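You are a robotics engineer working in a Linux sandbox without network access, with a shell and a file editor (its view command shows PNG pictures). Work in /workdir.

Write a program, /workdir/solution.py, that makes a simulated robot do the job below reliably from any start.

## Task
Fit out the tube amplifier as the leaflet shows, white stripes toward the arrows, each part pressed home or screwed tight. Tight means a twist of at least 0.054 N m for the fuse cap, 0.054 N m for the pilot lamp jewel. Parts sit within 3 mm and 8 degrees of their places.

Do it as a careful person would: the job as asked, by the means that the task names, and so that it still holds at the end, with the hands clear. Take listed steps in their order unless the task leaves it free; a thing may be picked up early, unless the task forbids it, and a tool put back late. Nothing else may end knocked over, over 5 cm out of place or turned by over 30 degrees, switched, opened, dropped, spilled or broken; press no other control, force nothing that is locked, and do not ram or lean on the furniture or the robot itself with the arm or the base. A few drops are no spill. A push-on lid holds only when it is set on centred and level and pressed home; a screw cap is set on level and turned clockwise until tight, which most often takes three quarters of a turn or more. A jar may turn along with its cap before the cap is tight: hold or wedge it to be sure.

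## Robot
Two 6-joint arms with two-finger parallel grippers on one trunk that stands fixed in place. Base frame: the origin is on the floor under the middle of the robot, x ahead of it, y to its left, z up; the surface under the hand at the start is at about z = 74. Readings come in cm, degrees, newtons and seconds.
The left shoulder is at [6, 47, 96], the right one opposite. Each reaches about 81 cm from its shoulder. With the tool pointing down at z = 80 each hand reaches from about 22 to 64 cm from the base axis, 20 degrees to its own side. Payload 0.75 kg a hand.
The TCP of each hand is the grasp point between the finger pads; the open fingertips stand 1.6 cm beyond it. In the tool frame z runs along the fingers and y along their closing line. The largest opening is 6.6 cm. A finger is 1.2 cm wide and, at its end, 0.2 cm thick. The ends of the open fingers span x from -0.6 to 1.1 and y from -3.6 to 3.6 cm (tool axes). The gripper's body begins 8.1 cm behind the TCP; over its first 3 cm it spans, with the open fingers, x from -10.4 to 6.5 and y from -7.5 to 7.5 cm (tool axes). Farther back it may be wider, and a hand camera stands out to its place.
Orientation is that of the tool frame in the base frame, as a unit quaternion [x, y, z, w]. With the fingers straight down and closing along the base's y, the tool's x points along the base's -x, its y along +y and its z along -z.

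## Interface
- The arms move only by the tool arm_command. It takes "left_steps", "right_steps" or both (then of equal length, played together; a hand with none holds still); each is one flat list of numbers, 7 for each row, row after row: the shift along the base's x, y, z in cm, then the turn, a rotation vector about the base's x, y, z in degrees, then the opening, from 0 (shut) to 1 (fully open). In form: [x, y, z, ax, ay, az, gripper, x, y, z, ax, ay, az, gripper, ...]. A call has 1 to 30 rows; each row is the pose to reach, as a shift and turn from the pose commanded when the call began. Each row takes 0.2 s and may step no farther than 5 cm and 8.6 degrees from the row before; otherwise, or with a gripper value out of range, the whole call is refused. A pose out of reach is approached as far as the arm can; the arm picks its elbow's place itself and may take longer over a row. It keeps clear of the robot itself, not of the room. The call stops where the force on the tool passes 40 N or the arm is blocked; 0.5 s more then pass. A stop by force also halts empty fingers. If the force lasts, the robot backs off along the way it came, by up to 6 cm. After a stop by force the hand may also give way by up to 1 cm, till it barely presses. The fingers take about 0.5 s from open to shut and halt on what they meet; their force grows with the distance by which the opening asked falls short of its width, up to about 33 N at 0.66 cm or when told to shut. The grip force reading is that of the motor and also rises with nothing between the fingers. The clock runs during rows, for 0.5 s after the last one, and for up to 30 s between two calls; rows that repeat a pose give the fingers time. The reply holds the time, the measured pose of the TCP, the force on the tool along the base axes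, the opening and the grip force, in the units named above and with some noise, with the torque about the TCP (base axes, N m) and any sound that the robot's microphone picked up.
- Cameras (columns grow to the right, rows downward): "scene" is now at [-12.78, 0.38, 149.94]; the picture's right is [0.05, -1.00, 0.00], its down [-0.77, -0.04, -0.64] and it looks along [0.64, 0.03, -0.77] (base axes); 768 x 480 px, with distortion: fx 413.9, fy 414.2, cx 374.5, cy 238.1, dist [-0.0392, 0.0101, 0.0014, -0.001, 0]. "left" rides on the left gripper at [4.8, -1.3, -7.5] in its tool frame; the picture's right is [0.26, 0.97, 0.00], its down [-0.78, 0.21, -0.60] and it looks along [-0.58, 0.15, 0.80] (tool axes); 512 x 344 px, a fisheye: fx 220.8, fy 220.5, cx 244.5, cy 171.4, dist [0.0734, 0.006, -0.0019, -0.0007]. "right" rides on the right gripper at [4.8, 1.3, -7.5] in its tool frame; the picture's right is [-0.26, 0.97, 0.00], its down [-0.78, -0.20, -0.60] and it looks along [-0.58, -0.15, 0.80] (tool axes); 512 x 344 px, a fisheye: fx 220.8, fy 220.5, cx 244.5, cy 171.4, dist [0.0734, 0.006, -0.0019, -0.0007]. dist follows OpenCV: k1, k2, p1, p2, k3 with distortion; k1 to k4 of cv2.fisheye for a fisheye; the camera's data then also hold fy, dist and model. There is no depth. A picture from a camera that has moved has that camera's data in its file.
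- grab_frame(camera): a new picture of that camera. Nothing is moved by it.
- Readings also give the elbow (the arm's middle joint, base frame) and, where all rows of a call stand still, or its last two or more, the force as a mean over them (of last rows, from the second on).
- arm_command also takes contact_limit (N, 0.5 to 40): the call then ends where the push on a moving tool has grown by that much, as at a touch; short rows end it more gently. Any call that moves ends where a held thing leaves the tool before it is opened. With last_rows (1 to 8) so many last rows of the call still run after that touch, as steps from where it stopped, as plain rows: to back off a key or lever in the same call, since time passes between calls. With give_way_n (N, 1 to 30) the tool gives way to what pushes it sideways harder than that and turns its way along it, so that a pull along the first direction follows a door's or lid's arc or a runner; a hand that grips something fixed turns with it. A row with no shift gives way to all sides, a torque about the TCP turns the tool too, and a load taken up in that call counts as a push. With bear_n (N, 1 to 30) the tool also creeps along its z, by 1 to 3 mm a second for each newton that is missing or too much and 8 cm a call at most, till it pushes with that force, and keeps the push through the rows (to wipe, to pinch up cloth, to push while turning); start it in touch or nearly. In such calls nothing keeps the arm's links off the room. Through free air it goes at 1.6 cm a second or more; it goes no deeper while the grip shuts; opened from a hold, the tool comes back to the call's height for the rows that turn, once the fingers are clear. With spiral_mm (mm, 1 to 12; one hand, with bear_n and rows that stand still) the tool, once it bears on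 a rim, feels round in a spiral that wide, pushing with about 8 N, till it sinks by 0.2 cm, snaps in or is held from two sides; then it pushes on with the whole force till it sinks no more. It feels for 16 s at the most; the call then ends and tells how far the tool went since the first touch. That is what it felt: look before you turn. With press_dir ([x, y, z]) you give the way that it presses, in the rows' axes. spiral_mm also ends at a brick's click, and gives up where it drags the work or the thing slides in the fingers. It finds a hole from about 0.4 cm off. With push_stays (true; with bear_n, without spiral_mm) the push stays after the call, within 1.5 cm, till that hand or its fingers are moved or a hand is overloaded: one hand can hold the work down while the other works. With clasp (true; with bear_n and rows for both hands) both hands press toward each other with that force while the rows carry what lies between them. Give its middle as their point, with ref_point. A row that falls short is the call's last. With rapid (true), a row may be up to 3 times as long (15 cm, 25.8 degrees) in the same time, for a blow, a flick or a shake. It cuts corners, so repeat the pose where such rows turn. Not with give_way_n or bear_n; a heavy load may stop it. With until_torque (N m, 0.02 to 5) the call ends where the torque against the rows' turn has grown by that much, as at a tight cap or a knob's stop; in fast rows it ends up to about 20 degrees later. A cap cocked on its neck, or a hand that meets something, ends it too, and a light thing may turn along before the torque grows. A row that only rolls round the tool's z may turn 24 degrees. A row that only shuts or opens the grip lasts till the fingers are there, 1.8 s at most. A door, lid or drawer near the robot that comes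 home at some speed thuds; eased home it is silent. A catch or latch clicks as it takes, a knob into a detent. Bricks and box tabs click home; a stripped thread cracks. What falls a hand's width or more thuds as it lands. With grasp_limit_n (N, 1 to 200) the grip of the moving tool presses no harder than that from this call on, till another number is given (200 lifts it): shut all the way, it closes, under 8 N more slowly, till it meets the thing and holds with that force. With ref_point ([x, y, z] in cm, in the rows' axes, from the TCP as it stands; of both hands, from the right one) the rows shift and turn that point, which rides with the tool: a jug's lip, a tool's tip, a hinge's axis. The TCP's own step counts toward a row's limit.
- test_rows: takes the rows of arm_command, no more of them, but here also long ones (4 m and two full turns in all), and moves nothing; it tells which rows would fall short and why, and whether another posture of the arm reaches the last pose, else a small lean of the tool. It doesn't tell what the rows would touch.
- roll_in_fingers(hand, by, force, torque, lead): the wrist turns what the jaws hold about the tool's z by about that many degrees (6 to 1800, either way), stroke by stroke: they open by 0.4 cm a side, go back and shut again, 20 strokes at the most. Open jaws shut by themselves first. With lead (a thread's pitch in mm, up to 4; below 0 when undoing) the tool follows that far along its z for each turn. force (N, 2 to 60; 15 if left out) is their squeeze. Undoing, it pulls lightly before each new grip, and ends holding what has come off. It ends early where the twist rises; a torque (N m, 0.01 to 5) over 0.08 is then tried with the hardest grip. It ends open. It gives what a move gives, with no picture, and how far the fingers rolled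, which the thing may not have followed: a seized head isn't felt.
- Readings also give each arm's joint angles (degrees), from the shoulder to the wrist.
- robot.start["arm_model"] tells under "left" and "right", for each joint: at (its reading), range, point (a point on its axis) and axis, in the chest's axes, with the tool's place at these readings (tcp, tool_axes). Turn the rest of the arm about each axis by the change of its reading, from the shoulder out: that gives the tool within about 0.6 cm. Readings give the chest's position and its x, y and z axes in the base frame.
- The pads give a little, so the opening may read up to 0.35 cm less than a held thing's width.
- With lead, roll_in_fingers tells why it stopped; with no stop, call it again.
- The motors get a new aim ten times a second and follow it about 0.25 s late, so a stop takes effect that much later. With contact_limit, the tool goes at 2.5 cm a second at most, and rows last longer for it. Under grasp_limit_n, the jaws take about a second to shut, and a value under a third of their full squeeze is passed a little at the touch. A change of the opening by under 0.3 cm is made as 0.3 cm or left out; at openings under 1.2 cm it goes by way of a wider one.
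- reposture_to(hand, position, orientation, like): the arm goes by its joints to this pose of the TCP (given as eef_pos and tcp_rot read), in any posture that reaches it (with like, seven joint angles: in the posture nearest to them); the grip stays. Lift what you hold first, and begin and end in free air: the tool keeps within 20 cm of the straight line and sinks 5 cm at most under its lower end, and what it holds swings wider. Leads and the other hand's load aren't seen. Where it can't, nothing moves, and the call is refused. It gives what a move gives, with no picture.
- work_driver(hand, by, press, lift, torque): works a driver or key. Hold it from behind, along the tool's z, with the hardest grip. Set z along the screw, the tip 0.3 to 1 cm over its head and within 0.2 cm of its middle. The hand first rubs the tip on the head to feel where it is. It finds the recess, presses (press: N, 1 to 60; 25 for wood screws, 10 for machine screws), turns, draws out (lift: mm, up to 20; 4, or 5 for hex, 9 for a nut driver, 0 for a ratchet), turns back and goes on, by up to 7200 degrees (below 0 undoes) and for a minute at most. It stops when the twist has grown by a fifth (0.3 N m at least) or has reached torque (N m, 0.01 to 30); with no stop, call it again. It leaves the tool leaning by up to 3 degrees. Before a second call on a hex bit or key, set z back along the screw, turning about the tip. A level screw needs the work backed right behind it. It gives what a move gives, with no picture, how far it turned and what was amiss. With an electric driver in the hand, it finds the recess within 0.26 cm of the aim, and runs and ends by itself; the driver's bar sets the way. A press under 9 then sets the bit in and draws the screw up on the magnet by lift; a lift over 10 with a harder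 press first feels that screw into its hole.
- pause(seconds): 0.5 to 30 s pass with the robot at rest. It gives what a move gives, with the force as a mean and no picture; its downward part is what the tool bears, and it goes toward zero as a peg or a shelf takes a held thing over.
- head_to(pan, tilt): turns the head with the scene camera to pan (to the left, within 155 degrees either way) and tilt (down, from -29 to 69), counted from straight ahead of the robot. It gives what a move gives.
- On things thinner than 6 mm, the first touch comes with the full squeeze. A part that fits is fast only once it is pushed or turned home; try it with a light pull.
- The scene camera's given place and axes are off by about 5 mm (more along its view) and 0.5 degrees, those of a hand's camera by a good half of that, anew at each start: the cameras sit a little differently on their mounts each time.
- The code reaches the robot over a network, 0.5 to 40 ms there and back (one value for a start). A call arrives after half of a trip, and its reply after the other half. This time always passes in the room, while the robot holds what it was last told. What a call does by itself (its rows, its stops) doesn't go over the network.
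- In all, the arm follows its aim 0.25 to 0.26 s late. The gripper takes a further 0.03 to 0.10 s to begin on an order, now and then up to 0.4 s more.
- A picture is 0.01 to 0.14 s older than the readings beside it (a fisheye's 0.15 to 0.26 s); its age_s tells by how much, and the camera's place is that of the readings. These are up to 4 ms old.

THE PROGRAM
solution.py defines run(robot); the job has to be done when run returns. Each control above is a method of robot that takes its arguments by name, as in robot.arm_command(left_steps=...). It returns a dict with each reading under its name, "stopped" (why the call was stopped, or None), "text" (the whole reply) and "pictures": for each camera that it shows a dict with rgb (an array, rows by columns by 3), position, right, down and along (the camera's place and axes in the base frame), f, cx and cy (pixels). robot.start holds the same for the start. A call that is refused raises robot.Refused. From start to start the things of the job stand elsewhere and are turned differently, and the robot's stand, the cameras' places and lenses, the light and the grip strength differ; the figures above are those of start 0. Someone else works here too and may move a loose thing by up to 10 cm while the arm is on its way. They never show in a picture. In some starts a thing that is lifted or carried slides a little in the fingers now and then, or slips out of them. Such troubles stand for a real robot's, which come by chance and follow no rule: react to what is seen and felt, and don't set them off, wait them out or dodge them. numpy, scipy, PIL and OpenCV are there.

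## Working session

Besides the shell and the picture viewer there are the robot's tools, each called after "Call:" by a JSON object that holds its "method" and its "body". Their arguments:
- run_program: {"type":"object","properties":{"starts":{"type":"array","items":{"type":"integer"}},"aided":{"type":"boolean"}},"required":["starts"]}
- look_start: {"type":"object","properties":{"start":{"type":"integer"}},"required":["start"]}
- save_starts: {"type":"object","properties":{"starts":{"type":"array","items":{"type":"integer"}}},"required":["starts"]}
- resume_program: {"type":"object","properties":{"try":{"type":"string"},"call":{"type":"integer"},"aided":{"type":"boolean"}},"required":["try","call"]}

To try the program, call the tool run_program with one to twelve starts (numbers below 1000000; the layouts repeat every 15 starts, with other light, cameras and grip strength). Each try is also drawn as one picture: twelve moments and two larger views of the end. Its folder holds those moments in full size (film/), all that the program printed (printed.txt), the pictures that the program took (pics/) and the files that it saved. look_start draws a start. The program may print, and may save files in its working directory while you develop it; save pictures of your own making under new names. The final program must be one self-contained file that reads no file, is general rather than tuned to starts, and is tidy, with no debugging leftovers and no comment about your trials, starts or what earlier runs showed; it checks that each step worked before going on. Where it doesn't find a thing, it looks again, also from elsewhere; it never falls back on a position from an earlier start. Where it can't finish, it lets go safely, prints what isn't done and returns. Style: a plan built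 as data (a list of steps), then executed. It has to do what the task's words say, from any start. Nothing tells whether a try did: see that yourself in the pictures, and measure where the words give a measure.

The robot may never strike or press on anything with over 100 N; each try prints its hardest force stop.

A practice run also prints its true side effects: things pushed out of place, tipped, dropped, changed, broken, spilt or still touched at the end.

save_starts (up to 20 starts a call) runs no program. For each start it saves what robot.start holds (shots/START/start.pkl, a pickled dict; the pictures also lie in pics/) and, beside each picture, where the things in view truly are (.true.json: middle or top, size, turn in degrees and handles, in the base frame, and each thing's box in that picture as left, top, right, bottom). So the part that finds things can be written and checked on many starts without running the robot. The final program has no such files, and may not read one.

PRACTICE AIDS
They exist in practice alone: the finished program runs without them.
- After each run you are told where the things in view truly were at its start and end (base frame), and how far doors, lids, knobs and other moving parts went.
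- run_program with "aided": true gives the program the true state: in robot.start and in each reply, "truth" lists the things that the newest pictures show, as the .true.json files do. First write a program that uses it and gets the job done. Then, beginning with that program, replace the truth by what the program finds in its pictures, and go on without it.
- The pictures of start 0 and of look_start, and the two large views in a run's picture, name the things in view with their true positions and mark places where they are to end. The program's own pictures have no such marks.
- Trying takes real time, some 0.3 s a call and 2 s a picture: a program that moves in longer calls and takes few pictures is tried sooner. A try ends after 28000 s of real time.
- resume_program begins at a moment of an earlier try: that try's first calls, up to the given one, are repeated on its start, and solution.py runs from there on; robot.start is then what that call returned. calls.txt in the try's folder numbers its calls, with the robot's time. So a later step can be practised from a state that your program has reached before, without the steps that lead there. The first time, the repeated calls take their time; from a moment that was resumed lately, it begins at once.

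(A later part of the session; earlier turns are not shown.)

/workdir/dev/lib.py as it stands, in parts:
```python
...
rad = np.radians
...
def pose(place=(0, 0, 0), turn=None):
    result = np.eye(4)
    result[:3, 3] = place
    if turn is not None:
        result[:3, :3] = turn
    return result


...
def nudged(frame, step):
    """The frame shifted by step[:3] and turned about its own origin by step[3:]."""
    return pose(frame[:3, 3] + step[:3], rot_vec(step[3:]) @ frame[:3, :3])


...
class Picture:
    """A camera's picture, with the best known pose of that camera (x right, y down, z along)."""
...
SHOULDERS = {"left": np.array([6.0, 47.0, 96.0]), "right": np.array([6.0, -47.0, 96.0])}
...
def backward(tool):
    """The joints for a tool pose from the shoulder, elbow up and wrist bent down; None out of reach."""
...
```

```bash
cd /workdir; cat > dev/logs.py <<'E'
import sys,pickle,glob,os; sys.path.insert(0,'/workdir/dev')
from lib import *; from mont import mont
np.set_printoptions(precision=2,suppress=True,linewidth=220)
def load(run):
    f=open(f'/workdir/runs/{run}/log.pkl','rb'); out=[]
    while True:
        try: out.append(pickle.load(f))
        except EOFError: return out
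def picfiles(run,cam):
    return sorted(glob.glob(f'/workdir/runs/{run}/pics/*_{cam}.png'),key=lambda a:int(os.path.basename(a).split('_')[0]))
def pictures(run,log=None):
    """call number -> Picture"""
    log=log or load(run); out={}; fs={c:picfiles(run,c) for c in ('left','right','scene')}; k={c:0 for c in fs}
    for n,name,kw,rep in log:
        if name.startswith('note'): continue
        for c,p in rep.get('pictures',{}).items():
            if k[c]>=len(fs[c]): continue
            out[(n,c) if name=='start' else n]=(c,p,fs[c][k[c]]); k[c]+=1
    return out
def getpic(e):
    c,p,f=e; P=Picture({**p,'rgb':cv2.imread(f)[...,::-1]}); P.cam=c; P.file=f; return P
def readpose(rep,h): return pose(rep[h+'_eef_pos'],Rotation.from_quat(rep[h+'_tcp_rot']).as_matrix())
E
python3 - <<'E'
import sys; sys.path.insert(0,'/workdir/dev')
from logs import *
log=load('008_start4'); h='left'
cmd=readpose(log[0][3],h); print(cmd); cmd[:3,:3]=np.diag([-1,1,-1]); S=pose(-SHOULDERS[h])
qc0=qm0=0
for n,name,kw,rep in log:
    if name!='arm_command': continue
    if h+'_steps' in kw:
        r=np.array(kw[h+'_steps']).reshape(-1,7); cmd=nudged(cmd,np.r_[r[-1,:3],rad(r[-1,3:6])])
        qc=np.degrees(backward(S@cmd)); qm=np.degrees(backward(S@readpose(rep,h)))
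        if 56<n<100: print(n,len(r),'dc',qc-qc0,'dm',qm-qm0,'e',qm-qc,rep[h+'_wrist_force'])
        qc0,qm0=qc,qm
E
```

```text
[[ -1.     0.    -0.01  36.16]
 [  0.     1.     0.01  21.11]
 [  0.01   0.01  -1.   105.2 ]
 [  0.     0.     0.     1.  ]]
59 21 dc [-21.92  53.62 -31.42  26.26 -64.47  -8.67] dm [-21.86  53.93 -31.38  25.66 -64.63  -8.58] e [ 0.01 -0.1  -0.28 -0.51  0.72  0.4 ] [-0.8, 1.4, 4.4]
60 1 dc [ 0.   -2.53 -1.38 -1.58 -0.02  1.89] dm [ 0.05 -0.25 -0.82 -2.47  0.06  3.04] e [ 0.06  2.17  0.28 -1.4   0.8   1.55] [-1.1, 0.7, -8.3]
61 1 dc [-0.    0.   -0.    0.72  0.01 -1.04] dm [ 0.   -0.14 -0.06  1.44 -0.05 -1.59] e [ 0.06  2.03  0.22 -0.69  0.74  0.99] [4.7, -3.7, -5.7]
62 1 dc [-0.12 -0.01  0.98 -0.   -0.   -0.  ] dm [-0.02 -0.27  0.84 -0.13 -0.27 -0.04] e [ 0.16  1.77  0.08 -0.81  0.47  0.95] [11.2, -13.2, -3.7]
63 1 dc [-0.    0.01 -1.03 -0.33  0.   -0.  ] dm [ 0.04 -0.06 -0.43 -0.91  0.21  0.71] e [ 0.21  1.7   0.69 -1.39  0.68  1.67] [-1.2, 2.0, -7.0]
64 1 dc [-0.28  2.49  0.02  2.41  0.02 -2.06] dm [-0.33 -0.02 -0.02  2.86 -0.31 -2.92] e [ 0.16 -0.81  0.65 -0.95  0.35  0.81] [4.0, -3.4, 3.4]
65 1 dc [ 0.66  0.38  0.01 -2.6  -0.02  2.98] dm [ 0.49  0.45 -0.03 -2.13 -0.08  2.8 ] e [-0.01 -0.74  0.62 -0.48  0.29  0.63] [-0.8, -0.7, 4.2]
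66 1 dc [-0.   -0.   -0.   -1.28 -0.    0.75] dm [ 0.04  0.07  0.05 -1.64 -0.04  0.89] e [ 0.03 -0.66  0.66 -0.84  0.25  0.77] [-3.4, 3.0, 3.1]
67 1 dc [-0.53  0.   -0.    1.64  0.01 -1.36] dm [-0.15  0.11  0.04  0.86 -0.06 -0.7 ] e [ 0.41 -0.55  0.7  -1.62  0.18  1.43] [-4.6, 6.2, 1.9]
68 4 dc [-0.29  0.69  0.84  3.05 -0.31 -3.01] dm [-0.31  0.69  0.42  3.1  -0.26 -2.7 ] e [ 0.39 -0.55  0.29 -1.57  0.24  1.74] [3.5, -2.8, 5.0]
69 9 dc [ 7.61 -9.85 17.31 -4.47 -9.77  8.07] dm [  7.45 -10.08  17.29  -4.29  -9.44   7.92] e [ 0.23 -0.78  0.27 -1.39  0.57  1.58] [2.4, -2.3, 5.5]
70 1 dc [-0.67  0.   -0.    0.93  0.01 -0.94] dm [-0.45  0.07  0.05  0.53 -0.08 -0.59] e [ 0.45 -0.71  0.32 -1.78  0.49  1.94] [0.2, 1.4, 4.8]
71 1 dc [ 0.    0.   -0.    1.8   0.01 -1.67] dm [-0.03  0.01  0.08 -0.29 -0.01  0.35] e [ 0.42 -0.7   0.4  -3.88  0.47  3.95] [-4.0, 2.5, 3.1]
72 1 dc [-0.    0.01 -0.01  2.85  0.04 -3.  ] dm [-0.1   0.14 -0.08  4.5   0.15 -4.58] e [ 0.33 -0.57  0.33 -2.22  0.58  2.37] [-4.1, 4.9, 2.5]
73 1 dc [-0.   -0.    0.   -0.92 -0.01  0.88] dm [-0.11  0.02  0.06 -0.98  0.07  1.25] e [ 0.21 -0.54  0.38 -2.28  0.66  2.74] [-6.4, 4.2, 2.6]
74 1 dc [ 0.89 -0.   -0.   -3.95 -0.74  3.82] dm [ 0.59  0.09 -0.1  -2.85 -0.72  2.43] e [-0.08 -0.45  0.28 -1.18  0.67  1.35] [-2.7, 1.7, 4.5]
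75 1 dc [ 0.12 -0.    0.   -3.57 -0.03  3.94] dm [ 0.14 -0.05  0.08 -2.38 -0.11  2.65] e [-0.06 -0.49  0.36  0.01  0.59  0.07] [-3.2, 1.9, 3.5]
76 1 dc [ 0.   -0.    0.   -1.2  -0.    1.32] dm [ 0.02  0.03 -0.04 -2.8   0.11  3.14] e [-0.05 -0.46  0.31 -1.59  0.7   1.89] [-2.8, 0.7, 3.0]
77 1 dc [-0.    0.   -0.    1.68  0.01 -2.12] dm [ 0.14  0.05 -0.04  1.21 -0.15 -1.59] e [ 0.09 -0.41  0.28 -2.06  0.54  2.41] [0.3, -0.4, 2.7]
78 5 dc [-0.68  0.98  0.36  5.11 -0.87 -5.08] dm [-0.4   0.67  0.31  4.21 -1.06 -4.36] e [ 0.37 -0.72  0.22 -2.95  0.35  3.14] [1.6, -2.2, 4.9]
79 9 dc [ -8.98   9.94 -26.9   -2.83  19.25  -1.16] dm [ -8.98  10.2  -27.2   -0.89  19.49  -3.  ] e [ 0.36 -0.47 -0.07 -1.01  0.59  1.31] [2.0, -3.3, 5.4]
80 1 dc [-0.   -2.47  0.2  -1.16 -0.01  0.98] dm [ 0.03 -0.01  0.31 -1.19 -0.06  1.13] e [ 0.39  1.99  0.04 -1.04  0.55  1.45] [8.4, -9.0, -4.3]
81 1 dc [-0.   -0.41 -0.    0.   -0.   -0.  ] dm [-0.04 -0.51  0.21  0.23 -0.1  -0.39] e [ 0.35  1.9   0.25 -0.81  0.45  1.06] [11.6, -11.9, -3.3]
82 1 dc [-0.14  0.   -0.    1.16  0.01 -1.31] dm [-0.24  0.06 -0.22  0.73  0.3  -0.78] e [ 0.25  1.96  0.04 -1.24  0.74  1.59] [4.1, -3.9, -4.8]
83 1 dc [ 0.    0.   -0.    0.52  0.   -0.39] dm [-0.01 -0.07  0.07  1.11 -0.23 -1.53] e [ 0.24  1.88  0.11 -0.65  0.51  0.45] [13.1, -14.7, -0.8]
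84 1 dc [ 0.57 -0.01  0.01 -1.88 -0.02  2.41] dm [ 0.27  0.07 -0.12 -1.68 -0.02  2.53] e [-0.06  1.96 -0.02 -0.45  0.51  0.57] [6.6, -8.7, -3.8]
85 1 dc [-0.    2.36  0.02 -0.28  0.01  0.  ] dm [ 0.05 -0.04  0.35 -0.27 -0.47  0.24] e [-0.01 -0.44  0.32 -0.44  0.04  0.81] [2.1, -3.2, 4.9]
86 6 dc [-0.12  0.82  0.68  1.86 -1.09 -2.49] dm [-0.03  0.69  0.8   1.31 -0.82 -1.99] e [ 0.08 -0.58  0.44 -0.99  0.31  1.31] [2.0, -1.7, 4.2]
87 7 dc [ 2.05 -4.31  7.25 -0.25 -3.78  1.33] dm [ 2.   -4.42  7.26 -0.78 -3.93  1.56] e [ 0.03 -0.69  0.45 -1.51  0.17  1.54] [2.5, -2.4, 6.2]
88 1 dc [ 0.22 -0.    0.   -0.77 -0.01  1.23] dm [ 0.06  0.03 -0.07 -0.04  0.22 -0.01] e [-0.12 -0.66  0.38 -0.78  0.4   0.3 ] [2.5, -3.7, 4.5]
89 1 dc [ 0.   -0.    0.    0.56 -0.    0.01] dm [ 0.18  0.01  0.34  0.49 -0.42  0.25] e [ 0.06 -0.65  0.71 -0.85 -0.02  0.54] [2.4, -3.0, 4.7]
90 1 dc [-0.58  0.   -0.    0.66  0.01 -1.35] dm [-0.34 -0.01  0.16  0.5  -0.05 -0.61] e [ 0.3  -0.66  0.87 -1.01 -0.08  1.28] [-3.0, 4.7, 2.0]
91 1 dc [-0.    0.   -0.01  0.98  0.01 -1.46] dm [-0.08  0.1  -0.16  0.64  0.78 -1.11] e [ 0.22 -0.57  0.72 -1.35  0.69  1.63] [-5.5, 8.7, 2.7]
92 1 dc [ 0.    0.01 -1.15 -0.01 -0.    0.57] dm [-0.06 -0.04 -0.14  0.94 -0.54 -0.52] e [ 0.16 -0.62  1.73 -0.4   0.15  0.54] [-8.4, 10.2, 0.6]
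93 1 dc [ 0.55 -0.    0.   -1.62 -0.01  1.19] dm [ 0.22  0.06 -0.55 -1.51  0.09  1.17] e [-0.17 -0.56  1.18 -0.28  0.25  0.52] [-12.1, 11.7, 0.3]
94 1 dc [-0.   -0.01  1.18 -0.   -0.   -0.  ] dm [ 0.1  -0.02  0.53 -0.65  0.01  0.6 ] e [-0.08 -0.57  0.53 -0.93  0.26  1.12] [2.7, -4.6, 3.6]
95 1 dc [-0.53  0.   -0.    1.47  0.01 -1.42] dm [-0.2   0.03  0.    1.11  0.05 -1.15] e [ 0.25 -0.54  0.54 -1.28  0.3   1.4 ] [1.4, -1.8, 4.8]
96 5 dc [ 0.51  0.79  0.49  0.27 -1.31 -0.18] dm [ 0.38  0.8   0.18  0.01 -1.16  0.11] e [ 0.12 -0.53  0.23 -1.54  0.46  1.69] [0.5, -1.4, 5.0]
97 7 dc [ 0.49 -2.64  1.14 -2.47  1.24  2.99] dm [ 0.4  -2.53  0.73 -2.48  1.25  3.29] e [ 0.03 -0.42 -0.19 -1.56  0.46  1.99] [2.5, -2.2, 5.3]
98 1 dc [-0.   -0.    0.43  0.68  0.01 -0.94] dm [-0.02  0.16  0.31  1.03  0.17 -1.37] e [ 0.01 -0.26 -0.31 -1.21  0.62  1.56] [-3.1, 2.2, 2.8]
99 5 dc [ 0.11  0.51  0.83  0.36 -1.54 -0.43] dm [ 0.02  0.32  1.18  1.04 -1.49 -1.38] e [-0.09 -0.45  0.04 -0.53  0.67  0.61] [2.6, -3.0, 4.9]
```

```bash
cd /workdir; ls; cat build.sh; wc -l src/* dev/*
```

```text
build.sh
dev
pics
runs
shots
solution.py
src
start0
v
#!/bin/bash
# usage: build.sh [experiment.py]  -> dev build ; build.sh final -> final
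cd /workdir
if [ "$1" = final ]; then cat src/*.py > solution.py; else cat src/*.py "$@" dev/harness.py > solution.py; fi
cat src/*.py > dev/lib.py
python3 -c "import ast;ast.parse(open('solution.py').read())"
      143 src/10_base.py
      113 src/20_chassis.py
      206 src/30_arm.py
   492130 dev/ba.pkl
       87 dev/ba.py
   488561 dev/ba2.pkl
     4626 dev/cal.pkl
       38 dev/cal.py
       19 dev/cal2.py
       17 dev/cal3.py
       58 dev/cam.py
       14 dev/e1.py
       25 dev/e2.py
       22 dev/e3.py
       22 dev/e4.py
       17 dev/e5.py
       46 dev/e6.py
       28 dev/harness.py
       24 dev/kin.py
      462 dev/lib.py
       22 dev/logs.py
       11 dev/mont.py
       27 dev/mosaic.py
       18 dev/t1.py
       30 dev/xlib.py
       31 dev/xlib2.py
   986797 total
```

```bash
cd /workdir; cat src/10_base.py src/20_chassis.py
```

```text
"""Fit out the tube amplifier as its leaflet shows.

Lengths are in cm, angles in radians unless a name says otherwise. Poses are 4 x 4 matrices.
"""
import itertools
from dataclasses import dataclass

import cv2
import numpy as np
from scipy.optimize import least_squares
from scipy.spatial.transform import Rotation

rad = np.radians
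norm = np.linalg.norm
UP = np.array([0.0, 0.0, 1.0])


class Trouble(Exception):
    """A step did not work out."""


# ---------------------------------------------------------------- geometry

def rot_z(angle):
    c, s = np.cos(angle), np.sin(angle)
    return np.array([[c, -s, 0.0], [s, c, 0.0], [0.0, 0.0, 1.0]])


def rot_y(angle):
    c, s = np.cos(angle), np.sin(angle)
    return np.array([[c, 0.0, s], [0.0, 1.0, 0.0], [-s, 0.0, c]])


def rot_vec(vector):
    return cv2.Rodrigues(np.array(vector, float))[0]


def vec_of(matrix):
    return Rotation.from_matrix(matrix).as_rotvec()


def pose(place=(0, 0, 0), turn=None):
    result = np.eye(4)
    result[:3, 3] = place
    if turn is not None:
        result[:3, :3] = turn
    return result


def inverse(frame):
    return pose(-frame[:3, :3].T @ frame[:3, 3], frame[:3, :3].T)


def apply(frame, points):
    return np.asarray(points, float) @ frame[:3, :3].T + frame[:3, 3]


def nudged(frame, step):
    """The frame shifted by step[:3] and turned about its own origin by step[3:]."""
    return pose(frame[:3, 3] + step[:3], rot_vec(step[3:]) @ frame[:3, :3])


def difference(frame, origin):
    """The step that nudges origin into frame."""
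    return np.r_[frame[:3, 3] - origin[:3, 3], vec_of(frame[:3, :3] @ origin[:3, :3].T)]


def raised(frame, height):
    return pose(frame[:3, 3] + height * UP, frame[:3, :3])


def wrap(angle):
    return (angle + np.pi) % (2 * np.pi) - np.pi


def yaw_of(frame):
    return np.arctan2(frame[1, 0], frame[0, 0])


def tool_pose(place, heading, lean=0.0):
    """Fingers down, their tips swung out by lean toward heading; they close across the heading."""
    return pose(place, rot_z(heading) @ rot_y(np.pi - lean))


# ---------------------------------------------------------------- pictures

class Picture:
    """A camera's picture, with the best known pose of that camera (x right, y down, z along)."""

    def __init__(self, data):
        self.rgb = np.asarray(data["rgb"], np.float32)
        self.gray = self.rgb.mean(axis=2)
        self.focal = np.array([data["f"], data.get("fy", data["f"])])
        self.centre = np.array([data["cx"], data["cy"]])
        self.dist = np.array(data.get("dist", np.zeros(5)), float)
        self.fisheye = data.get("model") == "fisheye"
        axes = np.array([data["right"], data["down"], data["along"]], float).T
        self.pose = pose(data["position"], Rotation.from_matrix(axes).as_matrix())

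    def project(self, points, camera=None):
        camera = self.pose if camera is None else camera
        local = (np.asarray(points, float) - camera[:3, 3]) @ camera[:3, :3]
        k = self.dist
        if self.fisheye:
            radius = np.maximum(np.hypot(local[..., 0], local[..., 1]), 1e-9)
            angle = np.arctan2(radius, local[..., 2])
            a2 = np.minimum(angle * angle, 2.5)
            bent = angle * (1 + a2 * (k[0] + a2 * (k[1] + a2 * (k[2] + a2 * k[3]))))
            return local[..., :2] * (bent / radius)[..., None] * self.focal + self.centre
        depth = np.maximum(local[..., 2], 1e-3)
        x, y = local[..., 0] / depth, local[..., 1] / depth
        r2 = np.minimum(x * x + y * y, 4.0)
        radial = 1 + r2 * (k[0] + r2 * (k[1] + r2 * k[4]))
        bent = np.stack([x * radial + 2 * k[2] * x * y + k[3] * (r2 + 2 * x * x),
                         y * radial + 2 * k[3] * x * y + k[2] * (r2 + 2 * y * y)], -1)
        return bent * self.focal + self.centre

    def inside(self, pixels, margin=2):
        height, width = self.gray.shape
        u, v = pixels[..., 0], pixels[..., 1]
        within = (u > margin) & (u < width - 1 - margin) & (v > margin) & (v < height - 1 - margin)
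        if self.fisheye:
            within &= np.hypot(u - width / 2, v - height / 2) < 0.485 * width
        return within

    def read(self, pixels, image=None):
        """The image's values at an array of pixel positions."""
        image = self.gray if image is None else image
        grid = pixels.reshape(-1, pixels.shape[-2], 2).astype(np.float32)
        values = cv2.remap(image, grid, None, cv2.INTER_CUBIC, borderMode=cv2.BORDER_REPLICATE)
        return values.reshape(pixels.shape[:-1] + image.shape[2:])


def summit(scores):
    """Where a score map peaks, as (column, row) from its middle, and how high; None at its border."""
    row, col = np.unravel_index(np.argmax(scores), scores.shape)
    if not (0 < row < scores.shape[0] - 1 and 0 < col < scores.shape[1] - 1):
        return None, 0.0
    fine = [(a - c) / (2 * (a - 2 * b + c) - 1e-9)
            for a, b, c in (scores[row, col - 1:col + 2], scores[row - 1:row + 2, col])]
    return np.array([col, row]) + fine - (np.array(scores.shape[::-1]) - 1) / 2, scores[row, col]


# ---------------------------------------------------------------- the chassis
# Its frame lies in the middle of the top plate: x to the right, y to the back, z up.

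TABLE_Z = 74.0
PLATE_Z = TABLE_Z + 5.6
CHASSIS_HALF = (18.0, 11.5)
OCTALS = [(-14.5 + 5.8 * i, 1.0, 1.57) for i in range(6)] + [(12.2, -4.4, 1.57)]
NOVALS = [(x, -4.4, 1.0) for x in (-11.6, -5.8, 0.0)]
FUSE_HOLDER = (5.8, -4.4, 2.1)
SHAFTS = [(x, -8.8, 1.4) for x in (2.5, 8.5, 14.5)]
LAMP = (-15.1, -8.8, 0.8)
MARKS = ([("octal", place) for place in OCTALS] + [("noval", place) for place in NOVALS]
         + [("arrow", (x, y - 2.225, 0)) for x, y, _ in OCTALS]
         + [("arrow", (x, y - 2.03, 0)) for x, y, _ in NOVALS]
         + [("dot", (x + 1.9 * np.sin(a), y + 1.9 * np.cos(a), 0))
            for x, y, _ in SHAFTS for a in rad(27 * np.arange(-5, 6))])
MARK_SCALE = 20


def mark_pattern(kind):
    """How a mark looks from above, at MARK_SCALE pixels a cm."""
    half = round(MARK_SCALE * {"octal": 1.15, "noval": 0.85, "arrow": 0.5, "dot": 0.35}[kind])
    size = 2 * half + 1
    line = (np.arange(4 * size) - (4 * size - 1) / 2) / (4 * MARK_SCALE)
    x, y = np.meshgrid(line, line)

    def holes(circle, radius, degrees):
        return np.any([np.hypot(x - circle * np.cos(a), y - circle * np.sin(a)) < radius
                       for a in rad(degrees)], axis=0)

    if kind == "octal":
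        shade = np.where(np.hypot(x, y) < 1.55, 1.0, 0.4)
        shade[holes(0.87, 0.17, 22.5 + 45 * np.arange(8)) | (np.hypot(x, y) < 0.43)] = 0
        shade[(abs(x) < 0.13) & (y < 0) & (y > -0.55)] = 0
    elif kind == "noval":
        shade = np.where(np.hypot(x, y) < 1.15, 1.0, 0.5)
        shade[holes(0.6, 0.09, 36 * np.arange(1, 10) - 90)] = 0
    elif kind == "arrow":
        shade = (y > -0.3) & (abs(x) < 0.7 * (0.3 - y))
    else:
        shade = np.hypot(x, y) < 0.11
    return cv2.resize(shade.astype(np.float32), (size, size), interpolation=cv2.INTER_AREA)


PATTERNS = {kind: mark_pattern(kind) for kind in ("octal", "noval", "arrow", "dot")}


def match_mark(picture, camera, kind, place, window):
    """How well a mark fits round its place, for a camera posed in the chassis frame; None if unseen."""
    pixels = picture.project(np.array(place) + np.array([[0, 0, 0], [0.1, 0, 0], [0, 0.1, 0]]), camera)
    sharpness = np.linalg.svd(10 * (pixels[1:] - pixels[0]))[1]
    if not picture.inside(pixels[0], 4) or sharpness[1] < (6.0 if kind in ("dot", "noval") else 2.0):
        return None
    pattern = cv2.GaussianBlur(PATTERNS[kind], (0, 0), 0.8 * MARK_SCALE / np.sqrt(sharpness.prod()),
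                               borderType=cv2.BORDER_REPLICATE)
    half = len(pattern) // 2 + round(window * MARK_SCALE)
    line = np.arange(-half, half + 1) / MARK_SCALE
    x, y = np.meshgrid(line, line)
    patch = picture.read(picture.project(np.stack([x, y, 0 * x], -1) + place, camera))
    return cv2.matchTemplate(patch, pattern, cv2.TM_CCOEFF_NORMED)


def slide_onto_marks(picture, camera, window):
    """The camera pose shifted level so that the large marks fit best."""
    votes = np.zeros((2 * round(window * MARK_SCALE) + 1,) * 2, np.float32)
    for kind, place in MARKS:
        scores = match_mark(picture, camera, kind, place, window) if kind in ("octal", "arrow") else None
        if scores is not None:
            slack = np.ones((1 + 2 * round(1.6 * window),) * 2)
            votes += cv2.dilate(np.clip(scores - 0.6, 0, 1), slack) * (2 if kind == "octal" else 1)
    shift, _ = summit(cv2.GaussianBlur(votes, (0, 0), 3))
    return camera if shift is None else nudged(camera, np.r_[-shift / MARK_SCALE, 0, 0, 0, 0])


@dataclass
class Fix:
    """A camera's pose in the chassis frame, as the marks in one picture give it."""
    camera: np.ndarray
    information: np.ndarray
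    marks: int


def fix_on_chassis(picture, guess, spread, turn_spread, search=0.0):
    """Locate a camera by the marks on the chassis, from a guess that is good to about the spreads."""
    camera = slide_onto_marks(picture, guess, search) if search else guess
    guess = camera
    prior = np.r_[[1 / spread] * 3, [1 / turn_spread] * 3]
    for window in (0.9, 0.5, 0.3, 0.25) if turn_spread > rad(1) else (0.4, 0.25):
        places, pixels, large = [], [], 0
        for kind, place in MARKS:
            if kind in ("noval", "dot") and window > 0.4:
                continue
            scores = match_mark(picture, camera, kind, place, window)
            shift, score = (None, 0) if scores is None else summit(scores)
            if score > (0.8 if kind == "dot" else 0.77):
                places.append(place)
                pixels.append(picture.project(place + np.r_[shift / MARK_SCALE, 0], camera))
                large += kind != "dot"
        if len(places) < 4 or large < 2:
            return None

        def misfit(step):
            seen = picture.project(places, nudged(guess, step)) - pixels
            return np.r_[seen.ravel() / 0.25, step * prior]

        fit = least_squares(misfit, difference(camera, guess), loss="soft_l1", x_scale=1 / prior)
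        camera = nudged(guess, fit.x)
    good = norm(fit.fun[:-6].reshape(-1, 2), axis=1) < 3
    if good.sum() < max(4, 0.6 * len(good)):
        return None
    return Fix(camera, fit.jac.T @ fit.jac, int(good.sum()))
```

```bash
cd /workdir; cat src/30_arm.py dev/harness.py dev/e6.py dev/logs.py dev/mont.py
```

```text
# ---------------------------------------------------------------- the arms

SHOULDERS = {"left": np.array([6.0, 47.0, 96.0]), "right": np.array([6.0, -47.0, 96.0])}
UPPER_ARM, FOREARM, HAND = np.array([6.0, 0.0, 30.0]), 30.0, 20.0
FULL_OPENING = 6.6
JOINT_LOW = rad([-170, -100, 22, -170, -100, -170])
JOINT_HIGH = rad([170, 68, 170, 170, 120, 170])
SLACK = rad([0.17, 1.1, 0.35, 0.1, 0.15, 0.15])
ERROR_SPREAD = np.r_[rad([1.5, 1, 1, 3, 3, 4]), [0.15] * 3, rad([0.3, 0.3]), [0.45] * 3, rad([0.3] * 3)]
VIEW_NOISE = np.r_[[0.04] * 3, rad([0.08, 0.12, 0.08])]


def forward(joints):
    """The tool's pose from the shoulder, for waist, shoulder, elbow, roll, pitch and tool roll."""
    upper = rot_z(joints[0]) @ rot_y(joints[1])
    fore = upper @ rot_y(joints[2])
    turn = fore @ rot_z(joints[3]) @ rot_y(joints[4]) @ rot_z(joints[5])
    return pose(upper @ UPPER_ARM + FOREARM * fore[:, 2] + HAND * turn[:, 2], turn)


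def backward(tool):
    """The joints for a tool pose from the shoulder, elbow up and wrist bent down; None out of reach."""
    wrist = tool[:3, 3] - HAND * tool[:3, 2]
    span, upper = norm(wrist), norm(UPPER_ARM)
    if not 8 < span < upper + FOREARM:
        return None
    crook = np.arctan2(UPPER_ARM[0], UPPER_ARM[2])
    bend = np.arccos((span ** 2 - upper ** 2 - FOREARM ** 2) / (2 * upper * FOREARM))
    waist = np.arctan2(wrist[1], wrist[0])
    shoulder = (np.arccos(wrist[2] / span) - crook
                - np.arctan2(FOREARM * np.sin(bend), upper + FOREARM * np.cos(bend)))
    rest = (rot_z(waist) @ rot_y(shoulder + bend + crook)).T @ tool[:3, :3]
    return np.array([waist, shoulder, bend + crook, np.arctan2(rest[1, 2], rest[0, 2]),
                     np.arccos(np.clip(rest[2, 2], -1, 1)), np.arctan2(rest[2, 1], -rest[2, 0])])


class Arm:
    """One arm. Its poses are true ones: the readings corrected by what the calibration found.

    errors holds the joints' offsets, the shoulder's shift and tilt, and the camera's shift and turn.
    """

    def __init__(self, robot, side):
        self.robot, self.side = robot, side
        self.sign = 1 if side == "left" else -1
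        self.errors = np.zeros(len(ERROR_SPREAD))
        self.take(robot.start)
        self.aim = self.joints.copy()
        self.drag = np.zeros(6)
        self.grip = min(self.opening, FULL_OPENING)
        self.mount = inverse(self.read_pose) @ Picture(robot.start["pictures"][side]).pose

    def take(self, reply):
        """Keep this arm's readings from a reply."""
        self.reply = reply
        self.read_pose = pose(reply[self.side + "_eef_pos"],
                              Rotation.from_quat(reply[self.side + "_tcp_rot"]).as_matrix())
        self.joints = self.joints_of_reading(self.read_pose)
        self.opening = reply[self.side + "_opening"]
        self.force = np.array(reply[self.side + "_wrist_force"])
        self.moment = np.array(reply[self.side + "_moment"])
        return reply

    def joints_of_reading(self, reading):
        joints = backward(pose(-SHOULDERS[self.side]) @ reading)
        if joints is None:
            joints = rad(np.delete(self.reply[self.side + "_joint angles"], 2))
            joints[[0, 3, 5]] *= -self.sign
        return joints

    def shoulder(self, errors):
        return pose(SHOULDERS[self.side] + errors[6:9], rot_vec([*errors[9:11], 0]))

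    def tool_at(self, joints, errors=None):
        errors = self.errors if errors is None else errors
        return self.shoulder(errors) @ forward(joints + errors[:6])

    def camera_in_tool(self, errors=None):
        return nudged(self.mount, (self.errors if errors is None else errors)[11:])

    @property
    def tool(self):
        return self.tool_at(self.joints)

    def joints_for(self, tool):
        """The joint readings at which the tool has this pose; None where it can't."""
        joints = backward(inverse(self.shoulder(self.errors)) @ tool)
        if joints is None:
            return None
        joints -= self.errors[:6]
        return joints if np.all((joints > JOINT_LOW) & (joints < JOINT_HIGH)) else None

    def look(self):
        """A new picture of the hand's camera, posed by the arm's model."""
        picture = Picture(self.robot.grab_frame(camera=self.side)["pictures"][self.side])
        picture.joints = self.joints_of_reading(picture.pose @ inverse(self.mount))
        picture.tool = self.tool_at(picture.joints)
        picture.pose = picture.tool @ self.camera_in_tool()
        return picture

    def send(self, aims, grip=None, **options):
        """Play a list of joint aims as rows; stops at the first call that is cut short."""
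        if grip is not None:
            self.grip = grip
        for first in range(0, len(aims), 30):
            origin, rows = forward(self.aim), []
            for aim in aims[first:first + 30]:
                step = difference(forward(aim), origin)
                rows += [*step[:3], *np.degrees(step[3:]), np.clip(self.grip / FULL_OPENING, 0, 1)]
            self.take(self.robot.arm_command(**{self.side + "_steps": [float(v) for v in rows]}, **options))
            self.aim = aim
            if self.reply["stopped"]:
                self.aim, self.drag = self.joints.copy(), np.zeros(6)
                break
        return self.reply

    def rows_along(self, path, pace):
        """Joint aims through the joint readings in path, each led by the slack that friction takes up."""
        aims, last = [], self.joints
        lead = np.clip(self.aim - self.joints, -2 * SLACK - rad(0.5), 2 * SLACK + rad(0.5))
        self.aim = self.joints + lead
        for joints in path:
            drag = np.where(abs(joints - last) > rad(0.04), np.sign(joints - last), self.drag)
            lead = lead + (drag - self.drag) * SLACK
            start = aims[-1] if aims else self.aim
            self.drag, last = drag, joints
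            for count in itertools.count(1):
                between = np.linspace(start, joints + lead, count + 1)
                steps = np.array([difference(forward(b), forward(a)) for a, b in zip(between, between[1:])])
                if norm(steps[:, :3], axis=1).max() < pace and norm(steps[:, 3:], axis=1).max() < rad(8):
                    break
            aims += list(between[1:])
        return aims

    def line_to(self, *tools, pace=3.0, rest=1, grip=None, **options):
        """Move the tool in straight lines through these poses, by at most pace cm a row."""
        path, last = [], self.tool
        for tool in tools:
            step = difference(tool, last)
            count = int(max(norm(step[:3]) / (0.8 * pace), norm(step[3:]) / rad(6.5))) + 1
            path += [self.joints_for(nudged(last, step * (i + 1) / count)) for i in range(count)]
            last = tool
        if path[-1] is None:
            raise Trouble(f"the {self.side} arm can't reach there")
        aims = self.rows_along([joints for joints in path if joints is not None], max(pace, 2.5))
        return self.send(aims + aims[-1:] * rest, grip, **options)

    def settle(self, tool, point=(0, 0, 0), across=0.05, height=0.25, tries=8):
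        """Creep up on a tool pose till a point that rides with the tool is within the tolerances."""
        goal = self.joints_for(tool)
        if goal is None:
            raise Trouble(f"the {self.side} arm can't reach there")
        for _ in range(tries):
            off = apply(self.tool, point) - apply(tool, point)
            if norm(off[:2]) < across and abs(off[2]) < height and norm(difference(self.tool, tool)[3:]) < rad(0.9):
                return True
            self.send(self.rows_along([self.fewest_joints(tool, point, across, height)], 4.5))
        return False

    def fewest_joints(self, tool, point, across, height):
        """Joint readings that put the point in place while as few joints as can be have to break loose."""
        rider = pose(point)
        here = self.tool @ rider
        weights = 1 / np.r_[across, across, height, rad([0.7] * 3)]
        wanted = difference(tool @ rider, here) * weights
        effect = np.array([difference(self.tool_at(self.joints + 1e-4 * axis) @ rider, here) / 1e-4
                           for axis in np.eye(6)]).T * weights[:, None]
        jitter = norm(effect, axis=0) * rad([0.04, 0.2, 0.12, 0.12, 0.2, 0.2])
        best = (np.inf, None)
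        for chosen in itertools.product((False, True), repeat=6):
            chosen, change = np.array(chosen), np.zeros(6)
            if chosen.any():
                change[chosen] = np.linalg.lstsq(effect[:, chosen], wanted, rcond=None)[0]
                cost = np.sum((effect @ change - wanted) ** 2) + 0.5 * np.sum(jitter[chosen] ** 2)
                best = min(best, (cost, change), key=lambda entry: entry[0])
        return self.joints + best[1]

    def set_grip(self, opening, **options):
        return self.send([self.aim] * 3, opening, **options)


def calibrate(views, chassis):
    """Fit the arms' errors and the chassis pose to views of the chassis: (arm, joints, fix) each."""
    arms = list(dict.fromkeys(view[0] for view in views))
    size = len(ERROR_SPREAD)
    weights = [np.linalg.cholesky(np.linalg.inv(np.linalg.inv(fix.information) + np.diag(VIEW_NOISE ** 2))).T
               for _, _, fix in views]

    def unpack(values):
        errors = {arm: values[3 + i * size:3 + (i + 1) * size] * ERROR_SPREAD for i, arm in enumerate(arms)}
        return errors, nudged(chassis, [values[0], values[1], 0, 0, 0, rad(1.5) * values[2]])

    def misfit(values):
        errors, frame = unpack(values)
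        mounts = {arm: arm.camera_in_tool(errors[arm]) for arm in arms}
        return np.concatenate([values] + [
            weight @ difference(inverse(frame) @ arm.tool_at(joints, errors[arm]) @ mounts[arm], fix.camera)
            for weight, (arm, joints, fix) in zip(weights, views)])

    start = np.concatenate([np.zeros(3)] + [arm.errors / ERROR_SPREAD for arm in arms])
    errors, frame = unpack(least_squares(misfit, start, loss="soft_l1", f_scale=2.5, ftol=1e-4).x)
    for arm in arms:
        arm.errors = errors[arm]
    return frame




# ---- development harness
import pickle as _pickle, traceback as _tb, time as _time, zlib as _zlib
np.set_printoptions(precision=2,suppress=True,linewidth=200)
class _Rec:
    def __init__(s,r):
        s._r=r; s.start=r.start; s.Refused=r.Refused; s.n=0; s.truth=r.start.get('truth'); s.f=open('log.pkl','wb'); s._put('start',{},r.start)
    def _put(s,name,kw,rep):
        rep=dict(rep); rep['pictures']={c:{**p,'rgb':None} for c,p in rep.get('pictures',{}).items()}
        _pickle.dump((s.n,name,kw,rep),s.f); s.f.flush()
    def note(s,name,obj): _pickle.dump((s.n,'note:'+name,None,obj),s.f); s.f.flush()
    def __getattr__(s,name):
        def f(**kw):
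            s.n+=1; rep=getattr(s._r,name)(**kw); s._put(name,kw,rep)
            if 'truth' in rep: s.truth=rep['truth']
            return rep
        return f
    def __reduce__(s): return (int,())
def extras(rep):
    std=('eef_pos','tcp_rot','wrist_force','moment','opening','finger_force','joint angles','elbow','chest','head pan','clock','joints allow','mean force')
    return ' | '.join(l for l in rep['text'].split('\n') if not any(k in l.split(':')[0] for k in std))
_run=run
def run(robot):
    r=_Rec(robot); t=_time.time()
    try: _run(r)
    except Exception: _tb.print_exc(file=__import__('sys').stdout)
    print('real time %.0f, cpu %.0f, calls %d'%(_time.time()-t,_time.process_time(),r.n))
def true_thing(robot,name,near=None):
    c=[t for t in robot.truth if name in t['name']]
    if near is not None: c.sort(key=lambda t:norm(np.array(t['centre'])[:len(near)]-near))
    return c[0] if c else None
def calib(robot):
    arms={s:Arm(robot,s) for s in SHOULDERS}
    t=true_thing(robot,'chassis'); C=pose([*t['centre'][:2],PLATE_Z],rot_z(rad(t['yaw'])))
    for a in arms.values(): a.line_to(tool_pose([28,a.sign*36,104],0))
    views=[]
    for a in arms.values():
        s=a.sign; a.line_to(tool_pose([42,s*22,98],0,rad(15)))
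        for (x,y,z),hd,ln in [((-10,-6,14),20,10),((-8,-7,11),55,5),((-4,-9,11),45,35),((-13,-6,12),-10,30),((-16,-4,12),30,-10),((-15,-6,10),75,20),((-8,-9,9),10,10),((-12,-8,15),35,40)]:
            T=tool_pose(apply(C,[s*x,y,z]),-s*rad(hd),rad(ln))
            while a.joints_for(T) is None: T[:2,3]+=(SHOULDERS[a.side]-T[:3,3])[:2]*0.02
            a.line_to(T,rest=2); p=a.look()
            f=fix_on_chassis(p,inverse(C)@p.pose,1.0,rad(3),2.5)
            print(a.side,f and f.marks, f and difference(f.camera,inverse(C)@p.pose)*[1,1,1,57,57,57],difference(a.tool,T)*[1,1,1,57,57,57])
            if f: views.append((a,p.joints,f)); C=calibrate(views,C)
        a.line_to(tool_pose([42,s*22,98],0,rad(15)),tool_pose([28,s*36,104],0))
    print(C[:3,3],np.degrees(yaw_of(C)))
    for a in arms.values(): print(np.degrees(a.errors[:6]),a.errors[6:9],np.degrees(a.errors[9:11]),a.errors[11:14],np.degrees(a.errors[14:]))
    return arms,C
def run(robot):
    arms,C=calib(robot)
    L,R=arms['left'],arms['right']
    robot.note('state',({s:(a.errors,a.mount,a.aim,a.drag) for s,a in arms.items()},C)); print('state at',robot.n)
    # gripper geometry seen by the other hand
    R.line_to(tool_pose([27,-2,84],rad(90)),grip=6.6)
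    def shot(tag):
        p=L.look(); robot.note('geo',(tag,p.pose,R.tool,R.opening))
    L.line_to(tool_pose([27,25,95],rad(-90),rad(45)),tool_pose([27,20,86],rad(-90),rad(55)),rest=2); shot('a')
    R.line_to(tool_pose([27,-2,84],rad(0)),rest=2); shot('b')
    R.set_grip(0); shot('c')
    R.set_grip(6.6)
    L.line_to(tool_pose([27,25,100],rad(-45),rad(20)),tool_pose([28,36,104],0))
    for g in (6.6,5,3.3,2,0.5):
        R.set_grip(g); p=R.look(); robot.note('fing',(R.camera_in_tool(),R.opening))
    R.line_to(tool_pose([28,-36,104],0),grip=6.6)
    # fine positioning
    rng=np.random.default_rng(0)
    for i in range(12):
        T=tool_pose(apply(C,[rng.uniform(-14,0),0,rng.uniform(10,14)]),rad(-35),rad(45))
        L.line_to(raised(T,3),T); e0=apply(L.tool,[5,0,5])-apply(T,[5,0,5]); n=robot.n
        ok=L.settle(T,[5,0,5]); print('settle',ok,robot.n-n,e0,apply(L.tool,[5,0,5])-apply(T,[5,0,5]))
        T=raised(T,-1); L.line_to(T,pace=0.3); print('   down',apply(L.tool,[5,0,5])-apply(T,[5,0,5]))
    L.line_to(tool_pose([28,36,104],0))
import sys,pickle,glob,os; sys.path.insert(0,'/workdir/dev')
from lib import *; from mont import mont
np.set_printoptions(precision=2,suppress=True,linewidth=220)
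def load(run):
    f=open(f'/workdir/runs/{run}/log.pkl','rb'); out=[]
    while True:
        try: out.append(pickle.load(f))
        except EOFError: return out
def picfiles(run,cam):
    return sorted(glob.glob(f'/workdir/runs/{run}/pics/*_{cam}.png'),key=lambda a:int(os.path.basename(a).split('_')[0]))
def pictures(run,log=None):
    """call number -> Picture"""
    log=log or load(run); out={}; fs={c:picfiles(run,c) for c in ('left','right','scene')}; k={c:0 for c in fs}
    for n,name,kw,rep in log:
        if name.startswith('note'): continue
        for c,p in rep.get('pictures',{}).items():
            if k[c]>=len(fs[c]): continue
            out[(n,c) if name=='start' else n]=(c,p,fs[c][k[c]]); k[c]+=1
    return out
def getpic(e):
    c,p,f=e; P=Picture({**p,'rgb':cv2.imread(f)[...,::-1]}); P.cam=c; P.file=f; return P
def readpose(rep,h): return pose(rep[h+'_eef_pos'],Rotation.from_quat(rep[h+'_tcp_rot']).as_matrix())
import cv2,numpy as np
def mont(ims,cols,out,scale=1,labels=None):
    ims=[cv2.resize(i,None,fx=scale,fy=scale,interpolation=cv2.INTER_CUBIC) if scale!=1 else i.copy() for i in ims]
    h=max(i.shape[0] for i in ims); w=max(i.shape[1] for i in ims)
    rows=(len(ims)+cols-1)//cols
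    o=np.zeros((rows*h,cols*w,3),np.uint8)
    for k,i in enumerate(ims):
        if i.ndim==2: i=cv2.cvtColor(i,cv2.COLOR_GRAY2BGR)
        o[k//cols*h:k//cols*h+i.shape[0],k%cols*w:k%cols*w+i.shape[1]]=i
        if labels: cv2.putText(o,str(labels[k]),(k%cols*w+3,k//cols*h+14),0,0.45,(0,255,255),1,cv2.LINE_AA)
    cv2.imwrite(out,o)
```

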